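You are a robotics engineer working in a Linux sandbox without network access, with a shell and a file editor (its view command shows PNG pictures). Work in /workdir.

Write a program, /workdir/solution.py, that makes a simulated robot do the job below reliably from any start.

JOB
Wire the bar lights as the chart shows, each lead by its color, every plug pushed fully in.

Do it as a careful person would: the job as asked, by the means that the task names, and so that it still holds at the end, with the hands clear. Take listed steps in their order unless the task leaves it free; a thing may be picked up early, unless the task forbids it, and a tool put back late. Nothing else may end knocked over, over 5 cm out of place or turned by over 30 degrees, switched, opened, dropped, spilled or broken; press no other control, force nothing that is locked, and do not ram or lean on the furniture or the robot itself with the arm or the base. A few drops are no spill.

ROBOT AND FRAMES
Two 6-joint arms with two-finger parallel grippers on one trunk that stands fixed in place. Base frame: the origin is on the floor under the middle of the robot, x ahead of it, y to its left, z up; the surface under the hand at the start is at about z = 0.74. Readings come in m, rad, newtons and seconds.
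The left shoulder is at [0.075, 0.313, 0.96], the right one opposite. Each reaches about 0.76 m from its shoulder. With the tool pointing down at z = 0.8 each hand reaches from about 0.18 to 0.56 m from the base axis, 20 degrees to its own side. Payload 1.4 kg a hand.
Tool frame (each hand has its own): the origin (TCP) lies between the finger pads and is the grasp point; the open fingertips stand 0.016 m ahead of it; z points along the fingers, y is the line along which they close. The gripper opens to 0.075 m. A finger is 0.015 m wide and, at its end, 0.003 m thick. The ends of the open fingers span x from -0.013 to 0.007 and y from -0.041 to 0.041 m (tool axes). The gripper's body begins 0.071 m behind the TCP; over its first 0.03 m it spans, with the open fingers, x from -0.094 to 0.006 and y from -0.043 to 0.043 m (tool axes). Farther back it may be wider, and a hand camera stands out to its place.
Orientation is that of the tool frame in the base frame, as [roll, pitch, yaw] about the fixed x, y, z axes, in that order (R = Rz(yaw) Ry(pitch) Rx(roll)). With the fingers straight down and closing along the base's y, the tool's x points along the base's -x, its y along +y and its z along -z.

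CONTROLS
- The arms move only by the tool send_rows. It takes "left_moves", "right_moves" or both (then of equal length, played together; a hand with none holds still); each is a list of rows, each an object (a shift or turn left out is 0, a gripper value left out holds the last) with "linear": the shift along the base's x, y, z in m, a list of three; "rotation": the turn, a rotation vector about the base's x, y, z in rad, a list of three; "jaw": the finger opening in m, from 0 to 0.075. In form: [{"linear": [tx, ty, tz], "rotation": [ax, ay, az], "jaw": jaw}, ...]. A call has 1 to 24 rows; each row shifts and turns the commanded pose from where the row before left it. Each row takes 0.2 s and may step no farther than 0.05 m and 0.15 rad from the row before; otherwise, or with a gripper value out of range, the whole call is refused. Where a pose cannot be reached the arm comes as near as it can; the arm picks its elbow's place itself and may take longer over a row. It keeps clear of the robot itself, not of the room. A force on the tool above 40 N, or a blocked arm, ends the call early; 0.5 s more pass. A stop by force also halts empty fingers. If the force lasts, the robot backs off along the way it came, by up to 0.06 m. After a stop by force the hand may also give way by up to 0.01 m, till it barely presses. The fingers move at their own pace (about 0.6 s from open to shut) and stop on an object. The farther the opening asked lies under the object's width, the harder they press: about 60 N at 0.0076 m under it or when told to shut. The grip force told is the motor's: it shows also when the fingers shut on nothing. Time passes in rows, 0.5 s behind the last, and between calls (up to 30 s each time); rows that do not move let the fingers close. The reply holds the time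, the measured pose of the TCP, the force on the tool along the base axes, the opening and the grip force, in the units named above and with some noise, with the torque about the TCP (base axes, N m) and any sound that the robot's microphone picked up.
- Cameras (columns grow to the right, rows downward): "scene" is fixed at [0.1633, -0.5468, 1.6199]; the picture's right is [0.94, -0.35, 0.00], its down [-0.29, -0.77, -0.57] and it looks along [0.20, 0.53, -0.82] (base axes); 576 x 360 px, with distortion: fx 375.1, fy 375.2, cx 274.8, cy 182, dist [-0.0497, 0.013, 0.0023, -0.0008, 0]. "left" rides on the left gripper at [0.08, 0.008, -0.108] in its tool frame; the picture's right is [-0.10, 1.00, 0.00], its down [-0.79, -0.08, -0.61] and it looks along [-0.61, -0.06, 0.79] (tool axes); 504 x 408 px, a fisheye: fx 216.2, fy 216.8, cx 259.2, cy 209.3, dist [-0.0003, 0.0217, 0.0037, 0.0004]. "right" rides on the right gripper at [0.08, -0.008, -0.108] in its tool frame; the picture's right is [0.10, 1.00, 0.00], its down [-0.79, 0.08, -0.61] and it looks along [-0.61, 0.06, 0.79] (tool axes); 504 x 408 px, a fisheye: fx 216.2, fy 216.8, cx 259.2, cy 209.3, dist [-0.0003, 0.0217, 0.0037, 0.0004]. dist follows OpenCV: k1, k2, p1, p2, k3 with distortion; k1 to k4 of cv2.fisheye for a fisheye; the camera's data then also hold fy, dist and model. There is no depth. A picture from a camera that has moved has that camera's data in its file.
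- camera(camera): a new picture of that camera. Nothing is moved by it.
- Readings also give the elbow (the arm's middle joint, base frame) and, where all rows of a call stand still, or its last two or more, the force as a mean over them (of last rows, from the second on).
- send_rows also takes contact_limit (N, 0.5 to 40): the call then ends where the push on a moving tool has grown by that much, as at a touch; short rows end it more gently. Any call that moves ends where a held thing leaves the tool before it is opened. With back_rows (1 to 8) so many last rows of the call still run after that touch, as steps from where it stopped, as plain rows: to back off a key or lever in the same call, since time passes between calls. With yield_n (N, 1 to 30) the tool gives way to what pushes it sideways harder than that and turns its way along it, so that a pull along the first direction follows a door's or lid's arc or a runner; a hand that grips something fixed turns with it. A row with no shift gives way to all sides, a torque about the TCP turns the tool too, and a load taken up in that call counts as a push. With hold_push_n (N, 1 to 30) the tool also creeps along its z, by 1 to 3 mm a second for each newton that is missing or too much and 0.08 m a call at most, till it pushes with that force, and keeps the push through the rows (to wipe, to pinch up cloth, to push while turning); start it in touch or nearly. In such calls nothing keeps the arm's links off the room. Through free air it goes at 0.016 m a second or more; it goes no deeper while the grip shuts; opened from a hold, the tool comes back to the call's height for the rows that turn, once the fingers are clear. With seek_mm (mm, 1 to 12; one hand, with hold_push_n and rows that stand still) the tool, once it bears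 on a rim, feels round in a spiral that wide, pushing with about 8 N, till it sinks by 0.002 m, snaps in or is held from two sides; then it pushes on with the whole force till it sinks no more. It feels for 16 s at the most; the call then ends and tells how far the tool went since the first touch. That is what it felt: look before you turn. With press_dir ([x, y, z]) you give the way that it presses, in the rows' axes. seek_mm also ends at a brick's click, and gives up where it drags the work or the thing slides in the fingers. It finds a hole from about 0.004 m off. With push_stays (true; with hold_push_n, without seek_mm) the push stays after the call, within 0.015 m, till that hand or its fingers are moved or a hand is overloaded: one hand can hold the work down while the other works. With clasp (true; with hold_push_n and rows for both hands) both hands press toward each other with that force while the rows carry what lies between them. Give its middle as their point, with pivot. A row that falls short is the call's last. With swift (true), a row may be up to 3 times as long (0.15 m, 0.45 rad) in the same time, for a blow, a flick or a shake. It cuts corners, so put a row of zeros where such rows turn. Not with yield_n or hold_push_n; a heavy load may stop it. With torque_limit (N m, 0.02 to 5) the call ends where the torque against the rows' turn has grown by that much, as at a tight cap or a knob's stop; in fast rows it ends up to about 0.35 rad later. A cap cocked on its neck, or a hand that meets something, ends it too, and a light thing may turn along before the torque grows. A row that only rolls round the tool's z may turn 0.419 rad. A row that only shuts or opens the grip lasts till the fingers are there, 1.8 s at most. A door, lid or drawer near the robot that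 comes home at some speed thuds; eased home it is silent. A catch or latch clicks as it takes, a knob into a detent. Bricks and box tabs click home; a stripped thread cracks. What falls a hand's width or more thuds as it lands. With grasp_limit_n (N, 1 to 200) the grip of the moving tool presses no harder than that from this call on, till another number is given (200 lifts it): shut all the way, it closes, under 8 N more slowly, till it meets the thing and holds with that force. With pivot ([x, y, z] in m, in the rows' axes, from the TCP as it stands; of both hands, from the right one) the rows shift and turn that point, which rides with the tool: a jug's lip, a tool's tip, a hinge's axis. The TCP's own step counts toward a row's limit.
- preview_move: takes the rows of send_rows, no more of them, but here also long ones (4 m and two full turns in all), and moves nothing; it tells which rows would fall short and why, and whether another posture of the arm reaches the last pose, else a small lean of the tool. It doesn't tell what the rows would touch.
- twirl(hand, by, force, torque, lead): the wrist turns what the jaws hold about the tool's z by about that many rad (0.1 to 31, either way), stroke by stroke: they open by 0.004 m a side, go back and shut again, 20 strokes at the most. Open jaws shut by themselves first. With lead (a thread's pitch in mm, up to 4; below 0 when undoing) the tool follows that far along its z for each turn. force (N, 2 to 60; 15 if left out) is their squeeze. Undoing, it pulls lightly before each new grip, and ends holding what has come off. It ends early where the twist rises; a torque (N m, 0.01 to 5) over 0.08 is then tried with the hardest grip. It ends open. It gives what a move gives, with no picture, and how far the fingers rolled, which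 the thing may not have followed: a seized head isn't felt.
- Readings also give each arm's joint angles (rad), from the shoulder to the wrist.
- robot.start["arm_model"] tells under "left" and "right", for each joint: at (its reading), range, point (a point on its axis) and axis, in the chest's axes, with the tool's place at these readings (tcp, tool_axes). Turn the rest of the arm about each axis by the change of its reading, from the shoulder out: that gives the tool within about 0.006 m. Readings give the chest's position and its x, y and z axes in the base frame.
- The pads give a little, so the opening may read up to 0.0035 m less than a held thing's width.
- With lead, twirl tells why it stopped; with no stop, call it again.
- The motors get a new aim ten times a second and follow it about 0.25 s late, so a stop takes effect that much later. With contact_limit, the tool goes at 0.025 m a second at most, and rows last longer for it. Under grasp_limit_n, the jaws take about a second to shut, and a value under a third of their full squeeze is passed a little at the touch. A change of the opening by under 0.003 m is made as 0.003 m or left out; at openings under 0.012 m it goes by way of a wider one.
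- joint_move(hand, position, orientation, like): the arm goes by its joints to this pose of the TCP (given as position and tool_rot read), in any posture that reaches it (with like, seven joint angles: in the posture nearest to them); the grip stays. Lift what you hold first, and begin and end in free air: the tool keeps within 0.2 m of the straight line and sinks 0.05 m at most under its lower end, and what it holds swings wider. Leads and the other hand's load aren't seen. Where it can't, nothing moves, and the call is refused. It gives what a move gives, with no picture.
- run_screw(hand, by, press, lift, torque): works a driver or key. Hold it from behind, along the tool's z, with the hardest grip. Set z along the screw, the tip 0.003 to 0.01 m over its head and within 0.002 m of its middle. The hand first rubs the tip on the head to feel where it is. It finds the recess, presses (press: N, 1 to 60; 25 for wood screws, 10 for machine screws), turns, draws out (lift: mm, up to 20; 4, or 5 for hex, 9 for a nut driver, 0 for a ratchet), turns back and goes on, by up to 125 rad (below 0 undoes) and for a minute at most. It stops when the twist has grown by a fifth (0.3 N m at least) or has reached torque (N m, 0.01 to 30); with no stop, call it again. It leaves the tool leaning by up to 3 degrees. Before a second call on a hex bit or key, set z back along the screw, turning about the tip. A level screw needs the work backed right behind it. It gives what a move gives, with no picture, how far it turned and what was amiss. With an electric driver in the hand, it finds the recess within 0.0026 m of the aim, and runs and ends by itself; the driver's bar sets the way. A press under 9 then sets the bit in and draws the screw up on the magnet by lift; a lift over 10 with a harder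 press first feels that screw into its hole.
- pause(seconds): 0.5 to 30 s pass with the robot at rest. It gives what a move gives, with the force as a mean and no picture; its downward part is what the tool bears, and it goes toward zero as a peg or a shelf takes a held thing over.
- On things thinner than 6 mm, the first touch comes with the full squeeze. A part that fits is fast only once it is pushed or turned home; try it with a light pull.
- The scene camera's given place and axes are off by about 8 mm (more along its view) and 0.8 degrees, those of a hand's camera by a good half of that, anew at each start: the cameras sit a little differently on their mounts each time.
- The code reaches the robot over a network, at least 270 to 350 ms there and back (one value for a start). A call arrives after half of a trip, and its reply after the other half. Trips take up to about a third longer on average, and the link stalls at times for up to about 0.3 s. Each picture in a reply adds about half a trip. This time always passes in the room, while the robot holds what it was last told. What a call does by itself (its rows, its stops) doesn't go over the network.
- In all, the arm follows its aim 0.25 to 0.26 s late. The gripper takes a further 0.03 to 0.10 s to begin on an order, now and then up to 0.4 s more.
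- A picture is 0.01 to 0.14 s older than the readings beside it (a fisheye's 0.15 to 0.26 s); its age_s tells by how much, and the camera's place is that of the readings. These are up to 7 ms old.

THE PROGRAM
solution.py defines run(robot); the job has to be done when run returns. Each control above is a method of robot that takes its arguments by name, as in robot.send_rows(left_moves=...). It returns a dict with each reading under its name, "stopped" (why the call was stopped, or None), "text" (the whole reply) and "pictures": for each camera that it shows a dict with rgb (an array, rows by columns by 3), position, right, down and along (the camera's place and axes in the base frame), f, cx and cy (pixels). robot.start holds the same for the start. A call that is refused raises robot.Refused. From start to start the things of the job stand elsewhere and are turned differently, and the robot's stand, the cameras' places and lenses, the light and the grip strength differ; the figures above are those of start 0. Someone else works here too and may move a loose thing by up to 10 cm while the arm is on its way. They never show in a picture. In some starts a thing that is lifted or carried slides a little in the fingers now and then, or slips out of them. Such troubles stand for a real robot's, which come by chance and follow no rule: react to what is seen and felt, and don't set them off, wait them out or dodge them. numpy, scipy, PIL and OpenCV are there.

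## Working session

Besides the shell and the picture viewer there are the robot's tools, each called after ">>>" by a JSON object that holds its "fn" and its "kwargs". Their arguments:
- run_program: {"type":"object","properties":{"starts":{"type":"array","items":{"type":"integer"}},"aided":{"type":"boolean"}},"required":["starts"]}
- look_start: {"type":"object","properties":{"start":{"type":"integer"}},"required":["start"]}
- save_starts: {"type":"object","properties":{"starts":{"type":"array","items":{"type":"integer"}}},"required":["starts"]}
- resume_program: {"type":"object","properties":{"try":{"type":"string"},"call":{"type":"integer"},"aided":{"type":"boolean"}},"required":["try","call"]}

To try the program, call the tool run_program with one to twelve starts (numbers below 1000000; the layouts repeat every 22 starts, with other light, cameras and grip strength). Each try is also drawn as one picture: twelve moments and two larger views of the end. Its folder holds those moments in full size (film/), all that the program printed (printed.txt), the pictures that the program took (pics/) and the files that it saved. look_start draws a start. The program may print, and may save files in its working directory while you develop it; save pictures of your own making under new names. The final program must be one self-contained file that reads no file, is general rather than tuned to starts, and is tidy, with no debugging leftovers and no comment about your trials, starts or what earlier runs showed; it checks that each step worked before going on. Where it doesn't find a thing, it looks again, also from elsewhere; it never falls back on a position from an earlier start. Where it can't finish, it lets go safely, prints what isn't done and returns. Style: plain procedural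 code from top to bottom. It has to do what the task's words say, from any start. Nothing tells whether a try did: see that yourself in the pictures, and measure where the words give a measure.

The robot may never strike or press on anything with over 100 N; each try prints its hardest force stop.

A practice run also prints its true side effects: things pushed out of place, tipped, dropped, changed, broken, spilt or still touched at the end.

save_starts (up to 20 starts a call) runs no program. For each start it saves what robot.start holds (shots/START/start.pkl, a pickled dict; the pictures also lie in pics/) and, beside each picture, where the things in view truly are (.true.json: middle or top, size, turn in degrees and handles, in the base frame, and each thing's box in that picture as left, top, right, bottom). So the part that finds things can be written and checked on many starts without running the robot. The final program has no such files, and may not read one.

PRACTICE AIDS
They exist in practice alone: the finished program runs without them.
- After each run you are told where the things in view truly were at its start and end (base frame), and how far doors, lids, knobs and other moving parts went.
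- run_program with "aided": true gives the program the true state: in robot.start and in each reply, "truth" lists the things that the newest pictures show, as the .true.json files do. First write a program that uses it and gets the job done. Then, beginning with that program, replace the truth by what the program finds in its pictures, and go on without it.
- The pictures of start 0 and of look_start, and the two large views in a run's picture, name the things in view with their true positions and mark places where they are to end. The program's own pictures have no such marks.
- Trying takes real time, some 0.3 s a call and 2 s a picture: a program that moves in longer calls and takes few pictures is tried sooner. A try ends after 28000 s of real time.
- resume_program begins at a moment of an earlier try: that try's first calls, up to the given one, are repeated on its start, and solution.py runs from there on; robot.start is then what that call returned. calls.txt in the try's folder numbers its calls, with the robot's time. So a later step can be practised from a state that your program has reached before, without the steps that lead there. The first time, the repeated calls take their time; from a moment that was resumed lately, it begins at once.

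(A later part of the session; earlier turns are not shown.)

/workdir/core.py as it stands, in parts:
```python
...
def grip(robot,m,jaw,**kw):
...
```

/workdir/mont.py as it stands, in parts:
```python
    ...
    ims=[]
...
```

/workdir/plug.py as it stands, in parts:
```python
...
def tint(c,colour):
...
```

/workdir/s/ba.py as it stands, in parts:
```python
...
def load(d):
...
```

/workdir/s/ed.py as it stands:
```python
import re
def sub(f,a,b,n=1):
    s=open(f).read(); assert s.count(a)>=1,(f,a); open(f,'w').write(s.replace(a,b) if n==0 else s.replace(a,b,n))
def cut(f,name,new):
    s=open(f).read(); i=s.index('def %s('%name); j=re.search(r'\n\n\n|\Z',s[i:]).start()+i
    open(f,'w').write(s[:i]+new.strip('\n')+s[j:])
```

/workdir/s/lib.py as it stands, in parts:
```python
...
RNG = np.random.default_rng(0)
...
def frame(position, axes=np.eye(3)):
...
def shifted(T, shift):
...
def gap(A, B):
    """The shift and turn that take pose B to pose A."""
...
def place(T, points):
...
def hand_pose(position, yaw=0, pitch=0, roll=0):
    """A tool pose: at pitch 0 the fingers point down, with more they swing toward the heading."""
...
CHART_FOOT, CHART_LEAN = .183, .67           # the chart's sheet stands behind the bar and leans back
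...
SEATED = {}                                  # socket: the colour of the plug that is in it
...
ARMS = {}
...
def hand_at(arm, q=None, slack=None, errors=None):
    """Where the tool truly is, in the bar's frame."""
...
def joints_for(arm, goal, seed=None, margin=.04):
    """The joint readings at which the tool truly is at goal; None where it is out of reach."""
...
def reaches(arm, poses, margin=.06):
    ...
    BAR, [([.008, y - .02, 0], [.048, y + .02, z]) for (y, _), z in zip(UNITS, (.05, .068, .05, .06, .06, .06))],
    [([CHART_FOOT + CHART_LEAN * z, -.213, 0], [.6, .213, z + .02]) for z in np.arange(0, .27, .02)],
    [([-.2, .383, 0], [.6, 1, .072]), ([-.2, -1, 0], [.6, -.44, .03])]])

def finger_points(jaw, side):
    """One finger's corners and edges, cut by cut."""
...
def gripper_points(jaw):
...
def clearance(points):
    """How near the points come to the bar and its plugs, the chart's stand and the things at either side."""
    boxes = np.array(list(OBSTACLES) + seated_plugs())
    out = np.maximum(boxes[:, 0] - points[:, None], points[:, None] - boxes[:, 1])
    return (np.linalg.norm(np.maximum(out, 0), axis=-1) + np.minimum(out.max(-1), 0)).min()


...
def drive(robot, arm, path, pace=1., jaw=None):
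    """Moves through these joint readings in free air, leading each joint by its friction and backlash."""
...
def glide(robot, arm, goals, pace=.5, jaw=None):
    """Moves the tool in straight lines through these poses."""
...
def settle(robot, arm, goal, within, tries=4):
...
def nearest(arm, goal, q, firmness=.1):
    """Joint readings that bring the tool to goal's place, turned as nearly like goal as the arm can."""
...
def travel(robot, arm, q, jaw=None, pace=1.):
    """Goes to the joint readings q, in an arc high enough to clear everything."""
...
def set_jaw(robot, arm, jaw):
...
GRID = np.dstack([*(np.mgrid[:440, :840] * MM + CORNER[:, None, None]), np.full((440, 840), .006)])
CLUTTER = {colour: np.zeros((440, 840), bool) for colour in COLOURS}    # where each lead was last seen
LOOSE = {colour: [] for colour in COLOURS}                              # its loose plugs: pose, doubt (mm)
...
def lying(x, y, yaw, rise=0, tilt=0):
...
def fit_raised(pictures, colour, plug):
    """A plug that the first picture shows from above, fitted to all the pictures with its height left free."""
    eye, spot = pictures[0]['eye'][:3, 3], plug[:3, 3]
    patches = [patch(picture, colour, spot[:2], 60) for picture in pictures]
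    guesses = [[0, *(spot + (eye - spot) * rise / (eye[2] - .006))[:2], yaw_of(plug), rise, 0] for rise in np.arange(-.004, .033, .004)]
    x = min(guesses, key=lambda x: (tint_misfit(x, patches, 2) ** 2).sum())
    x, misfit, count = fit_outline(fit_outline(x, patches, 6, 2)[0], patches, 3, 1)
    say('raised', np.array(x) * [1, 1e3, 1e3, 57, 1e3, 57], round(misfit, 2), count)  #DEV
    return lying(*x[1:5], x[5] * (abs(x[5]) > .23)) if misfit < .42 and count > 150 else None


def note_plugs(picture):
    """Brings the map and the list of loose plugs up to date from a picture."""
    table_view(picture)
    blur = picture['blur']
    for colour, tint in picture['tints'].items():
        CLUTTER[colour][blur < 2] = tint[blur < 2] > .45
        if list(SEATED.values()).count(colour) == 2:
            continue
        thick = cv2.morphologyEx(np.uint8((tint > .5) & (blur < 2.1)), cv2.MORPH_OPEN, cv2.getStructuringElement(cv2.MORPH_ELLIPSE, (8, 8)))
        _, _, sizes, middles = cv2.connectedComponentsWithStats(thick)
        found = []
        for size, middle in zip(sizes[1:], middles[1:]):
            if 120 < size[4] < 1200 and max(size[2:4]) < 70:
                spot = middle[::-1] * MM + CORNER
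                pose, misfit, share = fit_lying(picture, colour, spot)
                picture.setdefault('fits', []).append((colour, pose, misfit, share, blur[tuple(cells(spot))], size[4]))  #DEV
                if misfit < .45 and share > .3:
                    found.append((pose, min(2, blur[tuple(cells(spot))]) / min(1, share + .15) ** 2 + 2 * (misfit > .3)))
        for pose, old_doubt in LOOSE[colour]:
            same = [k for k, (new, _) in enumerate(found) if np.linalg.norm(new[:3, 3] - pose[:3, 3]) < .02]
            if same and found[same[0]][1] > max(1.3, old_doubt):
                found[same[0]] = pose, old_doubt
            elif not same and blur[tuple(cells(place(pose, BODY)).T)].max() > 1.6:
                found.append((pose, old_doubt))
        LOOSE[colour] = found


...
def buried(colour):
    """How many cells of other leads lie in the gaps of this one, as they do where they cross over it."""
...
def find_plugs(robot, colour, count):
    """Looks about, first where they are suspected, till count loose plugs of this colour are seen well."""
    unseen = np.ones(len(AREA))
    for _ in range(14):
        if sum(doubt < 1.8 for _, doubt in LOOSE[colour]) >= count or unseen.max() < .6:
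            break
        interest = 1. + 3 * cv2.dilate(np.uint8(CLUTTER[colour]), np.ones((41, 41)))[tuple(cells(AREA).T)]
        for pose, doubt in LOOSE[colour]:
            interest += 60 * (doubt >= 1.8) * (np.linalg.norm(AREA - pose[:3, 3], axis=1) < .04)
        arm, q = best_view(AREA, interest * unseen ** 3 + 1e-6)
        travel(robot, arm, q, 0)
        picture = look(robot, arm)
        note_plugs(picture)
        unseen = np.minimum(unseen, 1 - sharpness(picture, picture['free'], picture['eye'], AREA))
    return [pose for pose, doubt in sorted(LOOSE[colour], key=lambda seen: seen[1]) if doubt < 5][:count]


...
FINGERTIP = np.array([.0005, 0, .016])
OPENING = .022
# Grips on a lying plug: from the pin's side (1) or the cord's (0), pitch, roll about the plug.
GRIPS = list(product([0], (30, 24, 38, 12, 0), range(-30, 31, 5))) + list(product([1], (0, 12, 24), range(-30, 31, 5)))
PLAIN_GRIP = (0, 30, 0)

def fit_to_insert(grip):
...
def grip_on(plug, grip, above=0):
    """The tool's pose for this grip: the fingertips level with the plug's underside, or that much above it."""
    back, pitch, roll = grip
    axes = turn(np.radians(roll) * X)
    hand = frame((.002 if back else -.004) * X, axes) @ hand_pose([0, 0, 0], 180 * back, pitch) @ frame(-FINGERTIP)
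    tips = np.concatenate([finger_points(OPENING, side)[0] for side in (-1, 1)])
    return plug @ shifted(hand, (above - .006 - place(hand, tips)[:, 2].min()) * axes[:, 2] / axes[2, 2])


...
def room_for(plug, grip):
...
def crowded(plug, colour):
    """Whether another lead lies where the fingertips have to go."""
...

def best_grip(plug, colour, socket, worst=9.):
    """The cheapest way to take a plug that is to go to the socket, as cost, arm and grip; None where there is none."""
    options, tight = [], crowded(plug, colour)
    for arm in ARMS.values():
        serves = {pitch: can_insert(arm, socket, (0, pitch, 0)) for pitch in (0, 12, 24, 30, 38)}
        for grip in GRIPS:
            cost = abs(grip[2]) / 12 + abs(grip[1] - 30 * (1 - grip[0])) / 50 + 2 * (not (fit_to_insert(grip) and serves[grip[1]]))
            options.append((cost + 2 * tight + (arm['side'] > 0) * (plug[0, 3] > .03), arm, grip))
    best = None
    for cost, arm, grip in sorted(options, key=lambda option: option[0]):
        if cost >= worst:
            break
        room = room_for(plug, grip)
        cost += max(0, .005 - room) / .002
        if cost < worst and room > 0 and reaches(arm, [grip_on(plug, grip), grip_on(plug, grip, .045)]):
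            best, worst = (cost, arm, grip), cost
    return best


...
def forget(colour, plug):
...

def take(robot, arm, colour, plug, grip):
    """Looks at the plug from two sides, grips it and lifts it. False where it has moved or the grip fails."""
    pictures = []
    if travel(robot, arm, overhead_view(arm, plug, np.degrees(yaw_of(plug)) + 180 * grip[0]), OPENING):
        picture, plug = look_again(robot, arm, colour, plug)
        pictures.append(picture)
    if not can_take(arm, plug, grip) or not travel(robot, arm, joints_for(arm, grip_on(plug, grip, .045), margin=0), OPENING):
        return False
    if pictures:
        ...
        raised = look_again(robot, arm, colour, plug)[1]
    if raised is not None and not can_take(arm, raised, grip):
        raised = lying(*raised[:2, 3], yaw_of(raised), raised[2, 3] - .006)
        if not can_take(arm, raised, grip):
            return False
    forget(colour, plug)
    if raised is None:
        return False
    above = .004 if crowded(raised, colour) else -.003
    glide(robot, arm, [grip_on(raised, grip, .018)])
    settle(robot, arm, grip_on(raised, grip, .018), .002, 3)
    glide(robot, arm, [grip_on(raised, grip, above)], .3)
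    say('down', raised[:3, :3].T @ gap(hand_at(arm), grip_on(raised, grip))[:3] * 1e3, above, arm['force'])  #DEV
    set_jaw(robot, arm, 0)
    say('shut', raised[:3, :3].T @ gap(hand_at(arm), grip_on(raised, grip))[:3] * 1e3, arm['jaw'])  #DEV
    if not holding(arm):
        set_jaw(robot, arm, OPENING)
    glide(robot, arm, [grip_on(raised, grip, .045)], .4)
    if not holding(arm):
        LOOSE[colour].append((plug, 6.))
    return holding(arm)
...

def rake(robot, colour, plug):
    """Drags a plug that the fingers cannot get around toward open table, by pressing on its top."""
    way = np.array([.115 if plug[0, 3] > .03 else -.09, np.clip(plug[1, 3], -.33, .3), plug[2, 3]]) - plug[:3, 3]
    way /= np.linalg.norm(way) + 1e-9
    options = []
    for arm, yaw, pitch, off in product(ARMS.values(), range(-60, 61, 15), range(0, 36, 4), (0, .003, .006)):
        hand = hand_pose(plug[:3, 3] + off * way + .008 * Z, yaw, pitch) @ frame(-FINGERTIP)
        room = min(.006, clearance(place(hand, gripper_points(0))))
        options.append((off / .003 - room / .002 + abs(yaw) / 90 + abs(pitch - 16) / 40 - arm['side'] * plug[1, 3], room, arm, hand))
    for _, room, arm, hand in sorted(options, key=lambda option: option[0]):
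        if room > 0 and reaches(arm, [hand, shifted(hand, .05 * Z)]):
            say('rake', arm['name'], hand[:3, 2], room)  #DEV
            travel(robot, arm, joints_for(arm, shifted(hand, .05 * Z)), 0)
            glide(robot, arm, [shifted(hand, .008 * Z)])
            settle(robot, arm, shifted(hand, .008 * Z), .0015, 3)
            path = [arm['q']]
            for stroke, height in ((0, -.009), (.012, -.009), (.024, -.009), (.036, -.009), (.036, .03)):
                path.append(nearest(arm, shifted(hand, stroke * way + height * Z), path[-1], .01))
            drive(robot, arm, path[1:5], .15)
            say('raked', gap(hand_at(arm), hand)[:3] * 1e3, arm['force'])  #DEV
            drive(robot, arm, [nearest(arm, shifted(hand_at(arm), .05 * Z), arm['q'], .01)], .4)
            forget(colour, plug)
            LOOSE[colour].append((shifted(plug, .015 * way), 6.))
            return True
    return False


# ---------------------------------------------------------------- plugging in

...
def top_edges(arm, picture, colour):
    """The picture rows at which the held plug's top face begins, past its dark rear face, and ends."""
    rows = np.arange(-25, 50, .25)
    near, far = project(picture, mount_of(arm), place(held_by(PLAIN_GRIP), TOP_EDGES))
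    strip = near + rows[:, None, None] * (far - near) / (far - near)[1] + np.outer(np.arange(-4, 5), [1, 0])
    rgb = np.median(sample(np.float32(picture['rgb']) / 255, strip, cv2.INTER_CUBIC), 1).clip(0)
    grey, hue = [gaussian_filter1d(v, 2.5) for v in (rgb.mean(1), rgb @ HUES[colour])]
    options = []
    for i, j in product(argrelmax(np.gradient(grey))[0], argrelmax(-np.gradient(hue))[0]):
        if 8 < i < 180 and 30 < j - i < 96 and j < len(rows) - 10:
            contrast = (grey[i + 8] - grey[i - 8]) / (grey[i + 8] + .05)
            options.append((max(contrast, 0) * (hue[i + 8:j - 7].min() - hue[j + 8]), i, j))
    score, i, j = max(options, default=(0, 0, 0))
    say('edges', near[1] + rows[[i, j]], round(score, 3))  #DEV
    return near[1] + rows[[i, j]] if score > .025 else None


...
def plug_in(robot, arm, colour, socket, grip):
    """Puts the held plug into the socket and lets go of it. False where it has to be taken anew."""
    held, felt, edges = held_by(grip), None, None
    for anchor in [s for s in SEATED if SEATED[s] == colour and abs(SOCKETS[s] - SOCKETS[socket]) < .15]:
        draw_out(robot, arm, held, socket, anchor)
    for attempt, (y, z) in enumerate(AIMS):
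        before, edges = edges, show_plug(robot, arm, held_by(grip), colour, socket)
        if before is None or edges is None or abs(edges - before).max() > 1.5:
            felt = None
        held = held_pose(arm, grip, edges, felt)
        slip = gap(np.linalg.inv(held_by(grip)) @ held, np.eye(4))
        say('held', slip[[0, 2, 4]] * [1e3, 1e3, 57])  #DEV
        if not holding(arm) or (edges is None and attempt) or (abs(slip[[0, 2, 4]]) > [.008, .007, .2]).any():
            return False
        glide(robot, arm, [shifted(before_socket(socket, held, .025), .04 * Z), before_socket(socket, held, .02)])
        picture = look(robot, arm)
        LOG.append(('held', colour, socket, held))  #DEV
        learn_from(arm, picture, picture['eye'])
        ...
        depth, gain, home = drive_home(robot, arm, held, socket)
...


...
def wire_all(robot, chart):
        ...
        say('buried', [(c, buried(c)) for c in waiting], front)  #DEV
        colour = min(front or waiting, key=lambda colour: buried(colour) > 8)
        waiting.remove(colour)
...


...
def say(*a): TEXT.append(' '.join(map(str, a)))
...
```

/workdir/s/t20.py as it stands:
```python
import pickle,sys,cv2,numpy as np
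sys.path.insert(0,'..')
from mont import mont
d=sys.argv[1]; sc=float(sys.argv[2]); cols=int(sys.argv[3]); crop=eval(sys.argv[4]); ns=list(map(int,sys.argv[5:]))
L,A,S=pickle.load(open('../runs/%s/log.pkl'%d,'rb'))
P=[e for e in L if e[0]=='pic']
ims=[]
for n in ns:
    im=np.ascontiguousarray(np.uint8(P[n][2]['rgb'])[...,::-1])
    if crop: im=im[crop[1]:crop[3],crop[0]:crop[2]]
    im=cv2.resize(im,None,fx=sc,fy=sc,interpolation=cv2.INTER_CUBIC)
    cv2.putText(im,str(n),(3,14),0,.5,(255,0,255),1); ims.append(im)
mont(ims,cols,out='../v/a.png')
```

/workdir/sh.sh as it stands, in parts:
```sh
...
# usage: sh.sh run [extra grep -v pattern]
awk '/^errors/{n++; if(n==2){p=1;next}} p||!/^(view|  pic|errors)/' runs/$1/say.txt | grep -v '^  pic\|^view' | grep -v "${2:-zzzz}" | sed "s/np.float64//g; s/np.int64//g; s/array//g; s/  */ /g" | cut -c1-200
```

View /workdir/v/a.png

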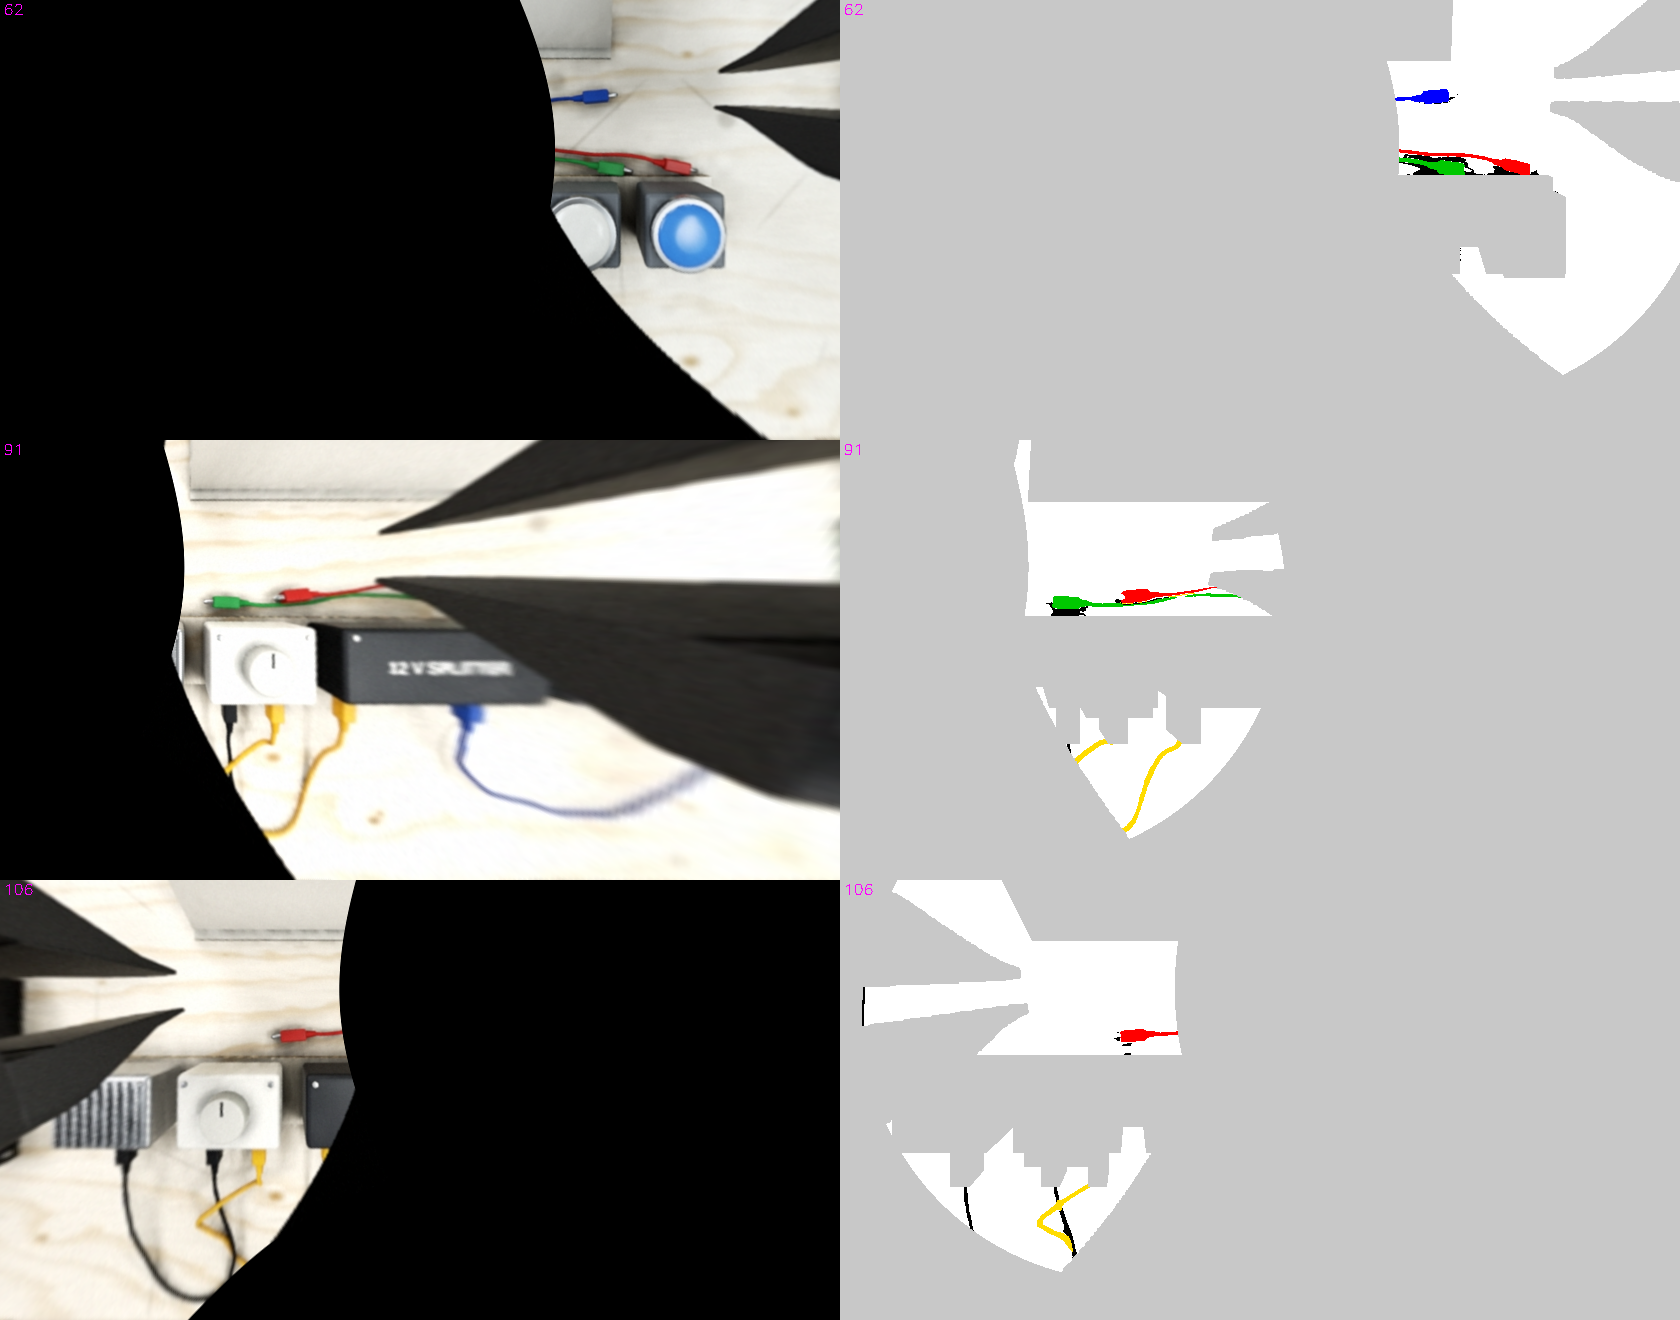

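```bash
cd /workdir/s; cat > t30.py <<'E'
import pickle
from lib import *
L,A,S=pickle.load(open('../runs/031_start2/log.pkl','rb')); ARMS.update(A)
for a in A.values(): print(a['errors'][12:15])
for (x,y) in [(.171,.172),(.171,-.172),(.181,.17),(.181,-.17),(.147,-.14),(.196,.20),(.169,.16),(.152,-.18),(.17,0),(.17,-.03)]:
    out=[]
    for arm in A.values():
        for yaw in (-60,-30,0,30,60):
            for pitch in range(0,50,4):
                h=hand_pose([x,y,0],yaw,pitch)@frame(-np.array([.006,0,.016]))
                if reaches(arm,[h,shifted(h,.05*Z)]):
                    out.append((arm['name'][0],yaw,pitch,round(clearance(place(h,gripper_points(0)))*1e3))); break
    print(x,y,out)
print('grips')
for (x,y,yaw) in [(.164,.192,88),(.165,-.193,-90),(.145,-.2,-90),(.162,.183,90),(.14,-.161,-90),(.189,.22,90),(.14,.192,90),(.13,-.193,-90),(.125,-.161,-90),(.11,-.161,-90),(.11,-.1,-90)]:
    p=lying(x,y,np.radians(yaw)); out=[]
    for arm in A.values():
        for back,pitch in ((0,30),(0,12),(0,0),(1,0),(1,12),(1,24)):
            for roll in range(0,41,5):
                g=(back,pitch,int(-roll*np.sign(yaw)))
                if reaches(arm,[grip_on(p,g),grip_on(p,g,.045)]):
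                    out.append((arm['name'][0],g,round(room_for(p,g)*1e3))); break
    print(x,y,out)
E
python3 t30.py
```

```text
[-0. -0.  0.]
[-0. -0.  0.]
0.171 0.172 [('l', -30, 36, -2), ('l', 0, 36, -12), ('l', 30, 44, -10)]
0.171 -0.172 [('r', 0, 44, -17), ('r', 30, 44, -10)]
0.181 0.17 [('l', -30, 40, -6), ('l', 0, 40, -16), ('l', 30, 44, -6)]
0.181 -0.17 [('r', 0, 48, -16), ('r', 30, 48, -7)]
0.147 -0.14 [('r', 0, 40, -8), ('r', 30, 40, -14)]
0.196 0.2 [('l', -30, 44, -10), ('l', 0, 40, -9), ('l', 30, 48, -14)]
0.169 0.16 [('l', -30, 36, 4), ('l', 0, 36, -12), ('l', 30, 44, -10)]
0.152 -0.18 [('r', 0, 40, -11), ('r', 30, 40, -15)]
0.17 0 [('l', -30, 48, -16)]
0.17 -0.03 [('l', -30, 48, -18)]
grips
0.164 0.192 [('l', (0, 30, -25), 7), ('l', (0, 12, -20), 7), ('l', (0, 0, -20), 6), ('l', (1, 0, -25), 7), ('l', (1, 12, -20), 6), ('l', (1, 24, -20), 6)]
0.165 -0.193 [('r', (0, 30, 40), 5), ('r', (0, 12, 30), 7), ('r', (0, 0, 30), 7), ('r', (1, 0, 35), 8), ('r', (1, 12, 30), 7), ('r', (1, 24, 30), 7)]
0.145 -0.2 [('r', (0, 30, 35), 1), ('r', (0, 12, 25), 15), ('r', (0, 0, 25), 15), ('r', (1, 0, 30), 9), ('r', (1, 12, 25), 15), ('r', (1, 24, 25), 13)]
0.162 0.183 [('l', (0, 30, -30), 10), ('l', (0, 12, -20), 8), ('l', (0, 0, -20), 8), ('l', (1, 0, -25), 9), ('l', (1, 12, -20), 8), ('l', (1, 24, -20), 8)]
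0.14 -0.161 [('r', (0, 12, 30), 4), ('r', (0, 0, 25), 11), ('r', (1, 0, 30), 5), ('r', (1, 12, 25), 11), ('r', (1, 24, 25), 9)]
0.189 0.22 [('l', (0, 30, -30), -2), ('l', (0, 12, -25), -3), ('l', (0, 0, -25), -3), ('l', (1, 0, -30), -1), ('l', (1, 12, -25), -1), ('l', (1, 24, -25), 1)]
0.14 0.192 [('l', (0, 30, -20), 15), ('l', (0, 12, -15), 23), ('l', (0, 0, -15), 23), ('l', (1, 0, -20), 16), ('l', (1, 12, -15), 25), ('l', (1, 24, -15), 24)]
0.13 -0.193 [('r', (0, 12, 25), 2), ('r', (0, 0, 20), 11), ('r', (1, 0, 25), 3), ('r', (1, 12, 20), 13), ('r', (1, 24, 20), 14)]
0.125 -0.161 [('r', (0, 12, 25), 8), ('r', (0, 0, 20), 9), ('r', (1, 0, 30), -3), ('r', (1, 12, 25), 1), ('r', (1, 24, 20), 4)]
0.11 -0.161 [('l', (0, 30, 40), -14), ('r', (0, 12, 20), 5), ('r', (0, 0, 20), 5), ('r', (1, 0, 25), 1), ('r', (1, 12, 20), 5), ('r', (1, 24, 15), 7)]
0.11 -0.1 [('l', (0, 30, 25), 0), ('l', (0, 12, 40), -12), ('r', (0, 0, 25), 1), ('r', (1, 0, 30), -3), ('r', (1, 12, 25), 0), ('r', (1, 24, 20), 5)]
```

```bash
cd /workdir; sed -n 326,385p runs/031_start12/say.txt | sed "s/np.float64//g; s/np.int64//g; s/array//g; s/  */ /g" | cut -c1-130; cd s; python3 t20.py 031_start12 4 4 "(212,160,312,260)" 112 113 114 119 120 121 125 126
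```

```text
 pic 116 call 474 right
== red [(([-60.6, -4.8]), (30.0), (0.01), 'left', (0, 30, 0)), (([-126.7, -272.6]), (-54.0), (0.17), 'right', (0, 30, 0))]
 pic 117 call 477 left
 pic 118 call 479 left
raised [ -0.8 -62.5 -5.6 29.9 4.2 -12. ] 0.22 601
down [-0.2 0.8 -2. ] -0.003 [-0.2 0.1 3.3]
shut [-0.3 1.4 -2. ] 0.0109
 pic 119 call 487 left
edges [203.6 211.3] 0.114
held [1.4 1.4 9.3]
 pic 120 call 489 left
view [-0.4 -1.4 1.7 0. 0.4 -0.4] 27
 nose 11.0 [-12.2 5. -3.1]
 nose 6.0 [-5.4 -0.7 1.4]
 nose 2.0 [-2. -1.7 -1.1]
 nose -2.0 [ 0.6 0.4 -1.7]
 nose -5.0 [ 0.5 1. -2.5]
 nose -8.0 [ 1.5 1.4 -2.8]
touch [ 2.8 4.6 -3. ] [-10.8 3.1 2.3]
push [ 3.4 5.1 -3.3] 0.6 False [-9.2 -0.3 4.1] [ 1.8 1.2 -0.8]
 pic 121 call 501 left
edges [211. 233.7] 0.005
held [0. 0. 0.]
rest [-68.8 -4.8] 33.0
 pic 122 call 507 left
== red [(([-66.3, -5. ]), (30.0), (0.01), 'left', (0, 30, 0)), (([-129.7, -278.2]), (-54.0), (0.17), 'right', (0, 30, 0))]
 pic 123 call 509 left
 pic 124 call 511 left
raised [ -0.6 -65.9 -5.1 31.4 0.5 -0.5] 0.2 596
down [ 0.5 -3.2 1.4] -0.003 [-0.3 -2.7 4.8]
shut [ 0.7 -1.9 1.4] 0.0112
 pic 125 call 520 left
edges [201.7 209.7] 0.159
held [0.8 0.5 9.3]
 pic 126 call 522 left
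view [-0.1 -0.9 3.8 0. 1.2 -0.4] 24
 nose 11.0 [-10.8 1.1 -1.3]
 nose 6.0 [-7.5 1.5 -0.9]
 nose 2.0 [ 1.1 -0.8 2.1]
 nose -2.0 [ 1.8 -1.8 0.9]
 nose -5.0 [ 2.3 -1.6 0.6]
touch [6.1 1.6 0.7] [-5.5 0.5 1.5]
 ! 1284.6 None ['heard: snap']
push [12.5 0.9 0.7] 6.4 True [-4.3 1.8 -0.9] [-0.9 -0.8 0.4]
 pic 127 call 533 left
 pic 128 call 536 right
== red [(([-138.2, -271.5]), (-73.0), (0.17), 'right', (0, 30, 0))]
 pic 129 call 538 right
 pic 130 call 540 right
raised [ -0.8 -136.9 -270.2 -72.4 2.2 -1.1] 0.19 599
down [-0.6 -0.6 0.9] -0.003 [-3.1 1.9 7.9]
shut [-0.3 -4.3 0.6] 0.0109
 pic 131 call 547 right
edges [204.5 215. ] 0.118
held [ 0. -0.2 3.3]
 pic 132 call 549 right
view [ 0.5 -0.3 1.6 0.1 0.3 0. ] 25
 nose 11.0 [-11.1 0.3 -0.9]
 nose 6.0 [-4.5 -0.6 0.9]
 nose 2.0 [-1.6 -0.8 0.3]
```

View /workdir/v/a.png

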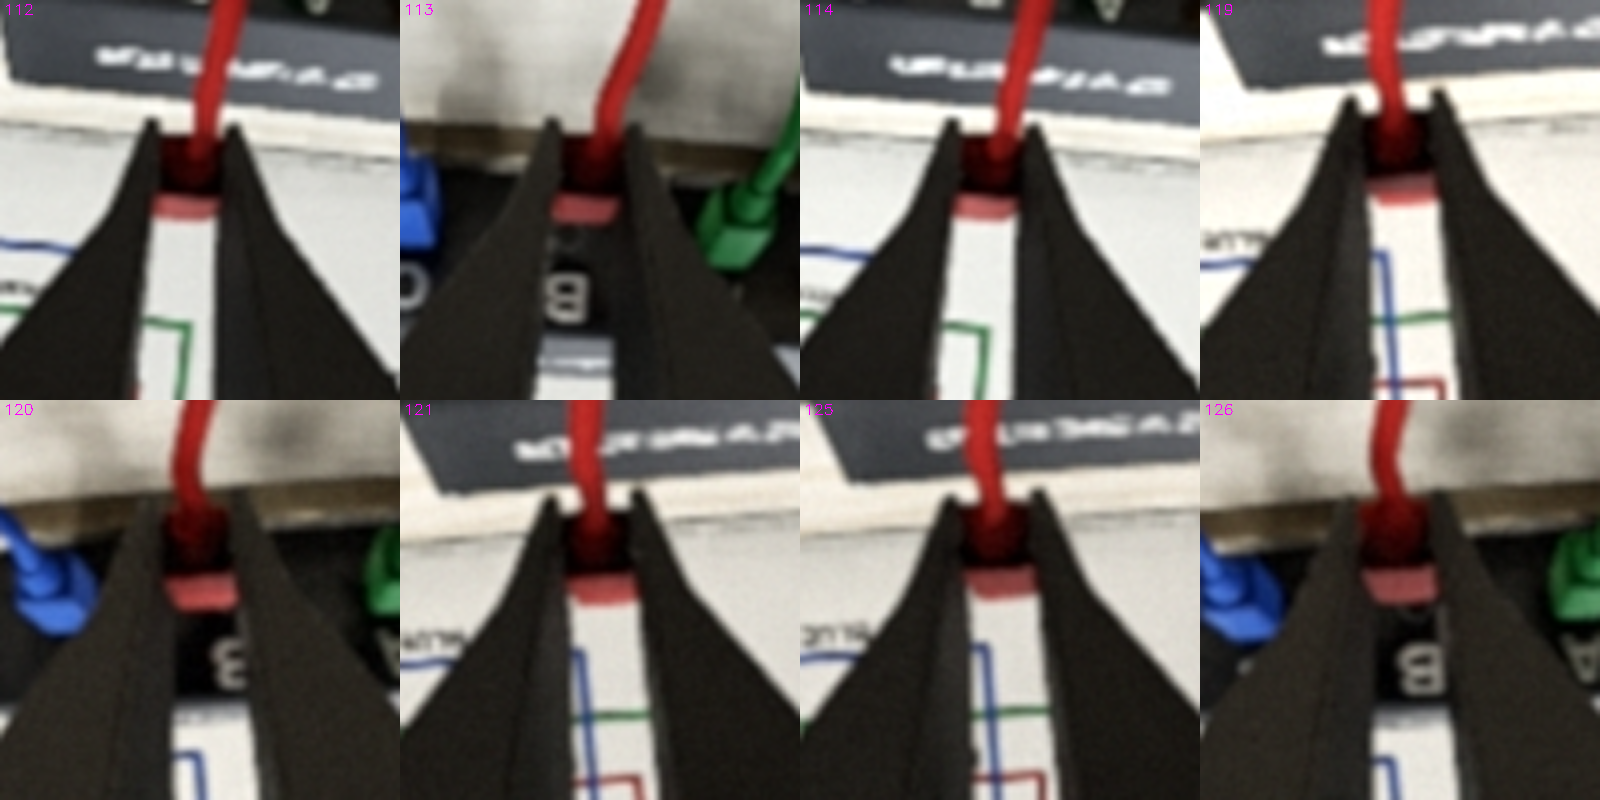

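```bash
cd /workdir/s; rm -rf old; mkdir old; cp p*.py old/; cat > t.py <<'E'
from ed import *
# chart as a slope
sub('p2_arm.py',"""    [([CHART_FOOT + CHART_LEAN * z, -.213, 0], [.6, .213, z + .02]) for z in np.arange(0, .27, .02)],
""","")
sub('p2_arm.py',"""    return (np.linalg.norm(np.maximum(out, 0), axis=-1) + np.minimum(out.max(-1), 0)).min()
""","""    x, y, z = points.T
    chart = np.max([(CHART_FOOT - .003 + CHART_LEAN * z - x) / np.hypot(1, CHART_LEAN), abs(y) - .213, z - .28], 0)
    return min(chart.min(), (np.linalg.norm(np.maximum(out, 0), axis=-1) + np.minimum(out.max(-1), 0)).min())
""")
# clutter
sub('p4_plugs.py',"""        CLUTTER[colour][blur < 2] = tint[blur < 2] > .45
        if list(SEATED.values()).count(colour) == 2:
            continue
""","""        CLUTTER[colour][blur < 2] = tint[blur < 2] > (.8 if colour == 'black' else .45)
        if list(SEATED.values()).count(colour) == 2:
            CLUTTER[colour][GRID[..., 0] > -.01] = False
            continue
""")
sub('p4_plugs.py',"""    return lying(*x[1:5], x[5] * (abs(x[5]) > .23)) if misfit < .42 and count > 150 else None
""","""    tilt = np.interp(x[5], [-1, -.2, -.1, .17, .27, 1], [-1, -.2, 0, 0, .27, 1])      # a slight tilt is only noise
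    return lying(*x[1:5], tilt) if misfit < .42 and count > 150 else None
""")
sub('p4_plugs.py',"""    for _ in range(14):
        if sum(doubt < 1.8 for _, doubt in LOOSE[colour]) >= count or unseen.max() < .6:
""","""    for enough in [1.8] * 4 + [5] * 10:
        if sum(doubt < enough for _, doubt in LOOSE[colour]) >= count or unseen.max() < .6:
""")
# grips
sub('p5_grip.py',"""GRIPS = list(product([0], (30, 24, 38, 12, 0), range(-30, 31, 5))) + list(product([1], (0, 12, 24), range(-30, 31, 5)))
""","""GRIPS = list(product([0], (30, 24, 38, 12, 0), range(-35, 36, 5))) + list(product([1], (0, 12, 24), range(-35, 36, 5)))
""")
sub('p5_grip.py',"""    hand = frame((.002 if back else -.004) * X, axes) @ hand_pose""","""    hand = frame([.002 if back else -.004, .003 * axes[2, 1], 0], axes) @ hand_pose""")
sub('p5_grip.py',"""            cost = abs(grip[2]) / 12 + abs(grip[1] - 30 * (1 - grip[0])) / 50 + 2 * (not (fit_to_insert(grip) and serves[grip[1]]))
""","""            cost = abs(grip[2]) / 24 + (grip[2] / 18) ** 2 + abs(grip[1] - 30 * (1 - grip[0])) / 50
            cost += 2 * (not (fit_to_insert(grip) and serves[grip[1]]))
""")
sub('p5_grip.py',"worst=9.","worst=12.")
sub('p5_grip.py',"""def take(robot, arm""","""def sink(robot, arm, hand, beyond):
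    \"\"\"Lowers the tool to this pose, aiming so far beyond it, and farther where friction keeps it from getting there.\"\"\"
    for _ in range(3):
        glide(robot, arm, [shifted(hand, beyond * hand[:3, 2])], .3)
        short = hand_at(arm)[2, 3] - hand[2, 3]
        say('sink', round(short * 1e3, 1), arm['force'])  #DEV
        if short < .0015 or arm['force'][2] > 3:
            break
        beyond += .7 * short + .001


def take(robot, arm""")
sub('p5_grip.py',"""    above = .004 if crowded(raised, colour) else -.003
""","""    above = .003 * crowded(raised, colour)
""")
sub('p5_grip.py',"""    glide(robot, arm, [grip_on(raised, grip, above)], .3)
""","""    sink(robot, arm, grip_on(raised, grip, above), .003 - above)
    if abs(grip[2]) > 15:
        set_jaw(robot, arm, .016)
        sink(robot, arm, grip_on(raised, grip, above - .002), .005)
""")
cut('p5_grip.py','rake','''def rake(robot, colour, plug):
    """Drags a plug that the fingers cannot get around toward open table, by pressing on its top."""
    way = np.array([.115 if plug[0, 3] > .03 else -.09, np.clip(plug[1, 3], -.33, .3), plug[2, 3]]) - plug[:3, 3]
    way /= np.linalg.norm(way) + 1e-9
    options = []
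    for yaw, pitch, roll, off in RNG.uniform([-100, 0, -35, -.002], [100, 35, 35, .006], (2500, 4)):
        hand = hand_pose(plug[:3, 3] + off * way + .008 * Z, yaw, pitch, roll) @ frame(-FINGERTIP)
        room = min(.006, clearance(place(hand, gripper_points(0))))
        cost = off / .003 - room / .002 + abs(yaw) / 90 + abs(pitch - 16) / 40 + abs(roll) / 20
        options += [(cost - arm['side'] * plug[1, 3], arm, hand) for arm in ARMS.values() if room > 0]
    for _, arm, hand in sorted(options, key=lambda option: option[0]):
        if reaches(arm, [hand, shifted(hand, .05 * Z)]):
            say('rake', arm['name'], hand[:3, 2])  #DEV
            travel(robot, arm, joints_for(arm, shifted(hand, .05 * Z)), 0)
            glide(robot, arm, [shifted(hand, .008 * Z)])
            settle(robot, arm, shifted(hand, .008 * Z), .0015, 3)
            sink(robot, arm, shifted(hand, -.004 * Z), .003)
            path = [arm['q']]
            for stroke in (0, .012, .024, .036):
                path.append(nearest(arm, shifted(hand, stroke * way - .011 * Z), path[-1], .01))
            drive(robot, arm, path[1:], .15)
            say('raked', gap(hand_at(arm), hand)[:3] * 1e3, arm['force'])  #DEV
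            drive(robot, arm, [nearest(arm, shifted(hand_at(arm), .05 * Z), arm['q'], .01)], .4)
            forget(colour, plug)
            LOOSE[colour].append((shifted(plug, .015 * way), 6.))
            return True
    return False
''')
sub('p6_insert.py',"30 < j - i < 96","19 < j - i < 96")
sub('p6_insert.py',"[.008, .007, .2]","[.006, .005, .25]")
sub('p9_main.py',"key=lambda colour: buried(colour) > 8)","key=lambda colour: max(8, buried(colour)))")
E
python3 t.py; ./b.sh; grep -n "axes\[2, 1\]" lib.py; python3 - <<'E'
import pickle,time
from lib import *
L,A,S=pickle.load(open('../runs/031_start2/log.pkl','rb')); ARMS.update(A)
for (x,y,yaw) in [(.164,.192,88),(.175,.19,82),(.165,-.193,-90),(.145,-.2,-90),(.162,.183,90),(.14,-.161,-90),(.189,.22,90),(.14,.192,90),(.11,-.1,-90),(.075,.12,90)]:
    p=lying(x,y,np.radians(yaw)); t=time.time(); b=best_grip(p,'blue','splitter C')
    if b:
        h=grip_on(p,b[2]); tips=[place(h,finger_points(OPENING,s)[0]).mean(0) for s in (-1,1)]
        print(x,y,round(b[0],2),b[1]['name'],b[2],round(room_for(p,b[2])*1e3,1),[(t_-p[:3,3])*1e3 for t_ in tips],round(time.time()-t,1))
    else: print(x,y,None,time.time()-t)
E
```

```text
861:    hand = frame([.002 if back else -.004, .003 * axes[2, 1], 0], axes) @ hand_pose([0, 0, 0], 180 * back, pitch) @ frame(-FINGERTIP)
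0.164 0.192 5.31 left (1, 12, -20) 6.6 [array([-10. ,   2.4,  -4.6]), array([12.5,  1.6,  3.6])] 0.9
0.175 0.19 8.29 left (0, 30, -25) 0.4 [array([10.6, -5.5,  7.1]), array([-11. ,  -2.5,  -3.1])] 0.3
0.165 -0.193 6.27 right (1, 12, 30) 9.3 [array([11. , -2. ,  7.5]), array([-9.8, -2. , -4.5])] 1.0
0.145 -0.2 5.21 right (1, 12, 25) 16.3 [array([11.9, -2. ,  5.6]), array([-9.9, -2. , -4.5])] 1.1
0.162 0.183 5.31 left (1, 12, -20) 8.4 [array([-10.1,   2. ,  -4.6]), array([12.5,  2. ,  3.6])] 1.0
0.14 -0.161 5.21 right (1, 12, 25) 12.3 [array([11.9, -2. ,  5.6]), array([-9.9, -2. , -4.5])] 1.2
0.189 0.22 8.76 left (1, 24, -25) 0.4 [array([-10.3,   2. ,  -3.5]), array([11.4,  2. ,  6.6])] 0.3
0.14 0.192 4.56 left (1, 12, -15) 25.2 [array([-10.4,   2. ,  -4.6]), array([12.8,  2. ,  1.6])] 0.9
0.11 -0.1 4.55 right (1, 24, 20) 5.6 [array([12.1, -2. ,  4.7]), array([-10.4,  -2. ,  -3.6])] 1.0
0.075 0.12 None 0.5730416774749756
```

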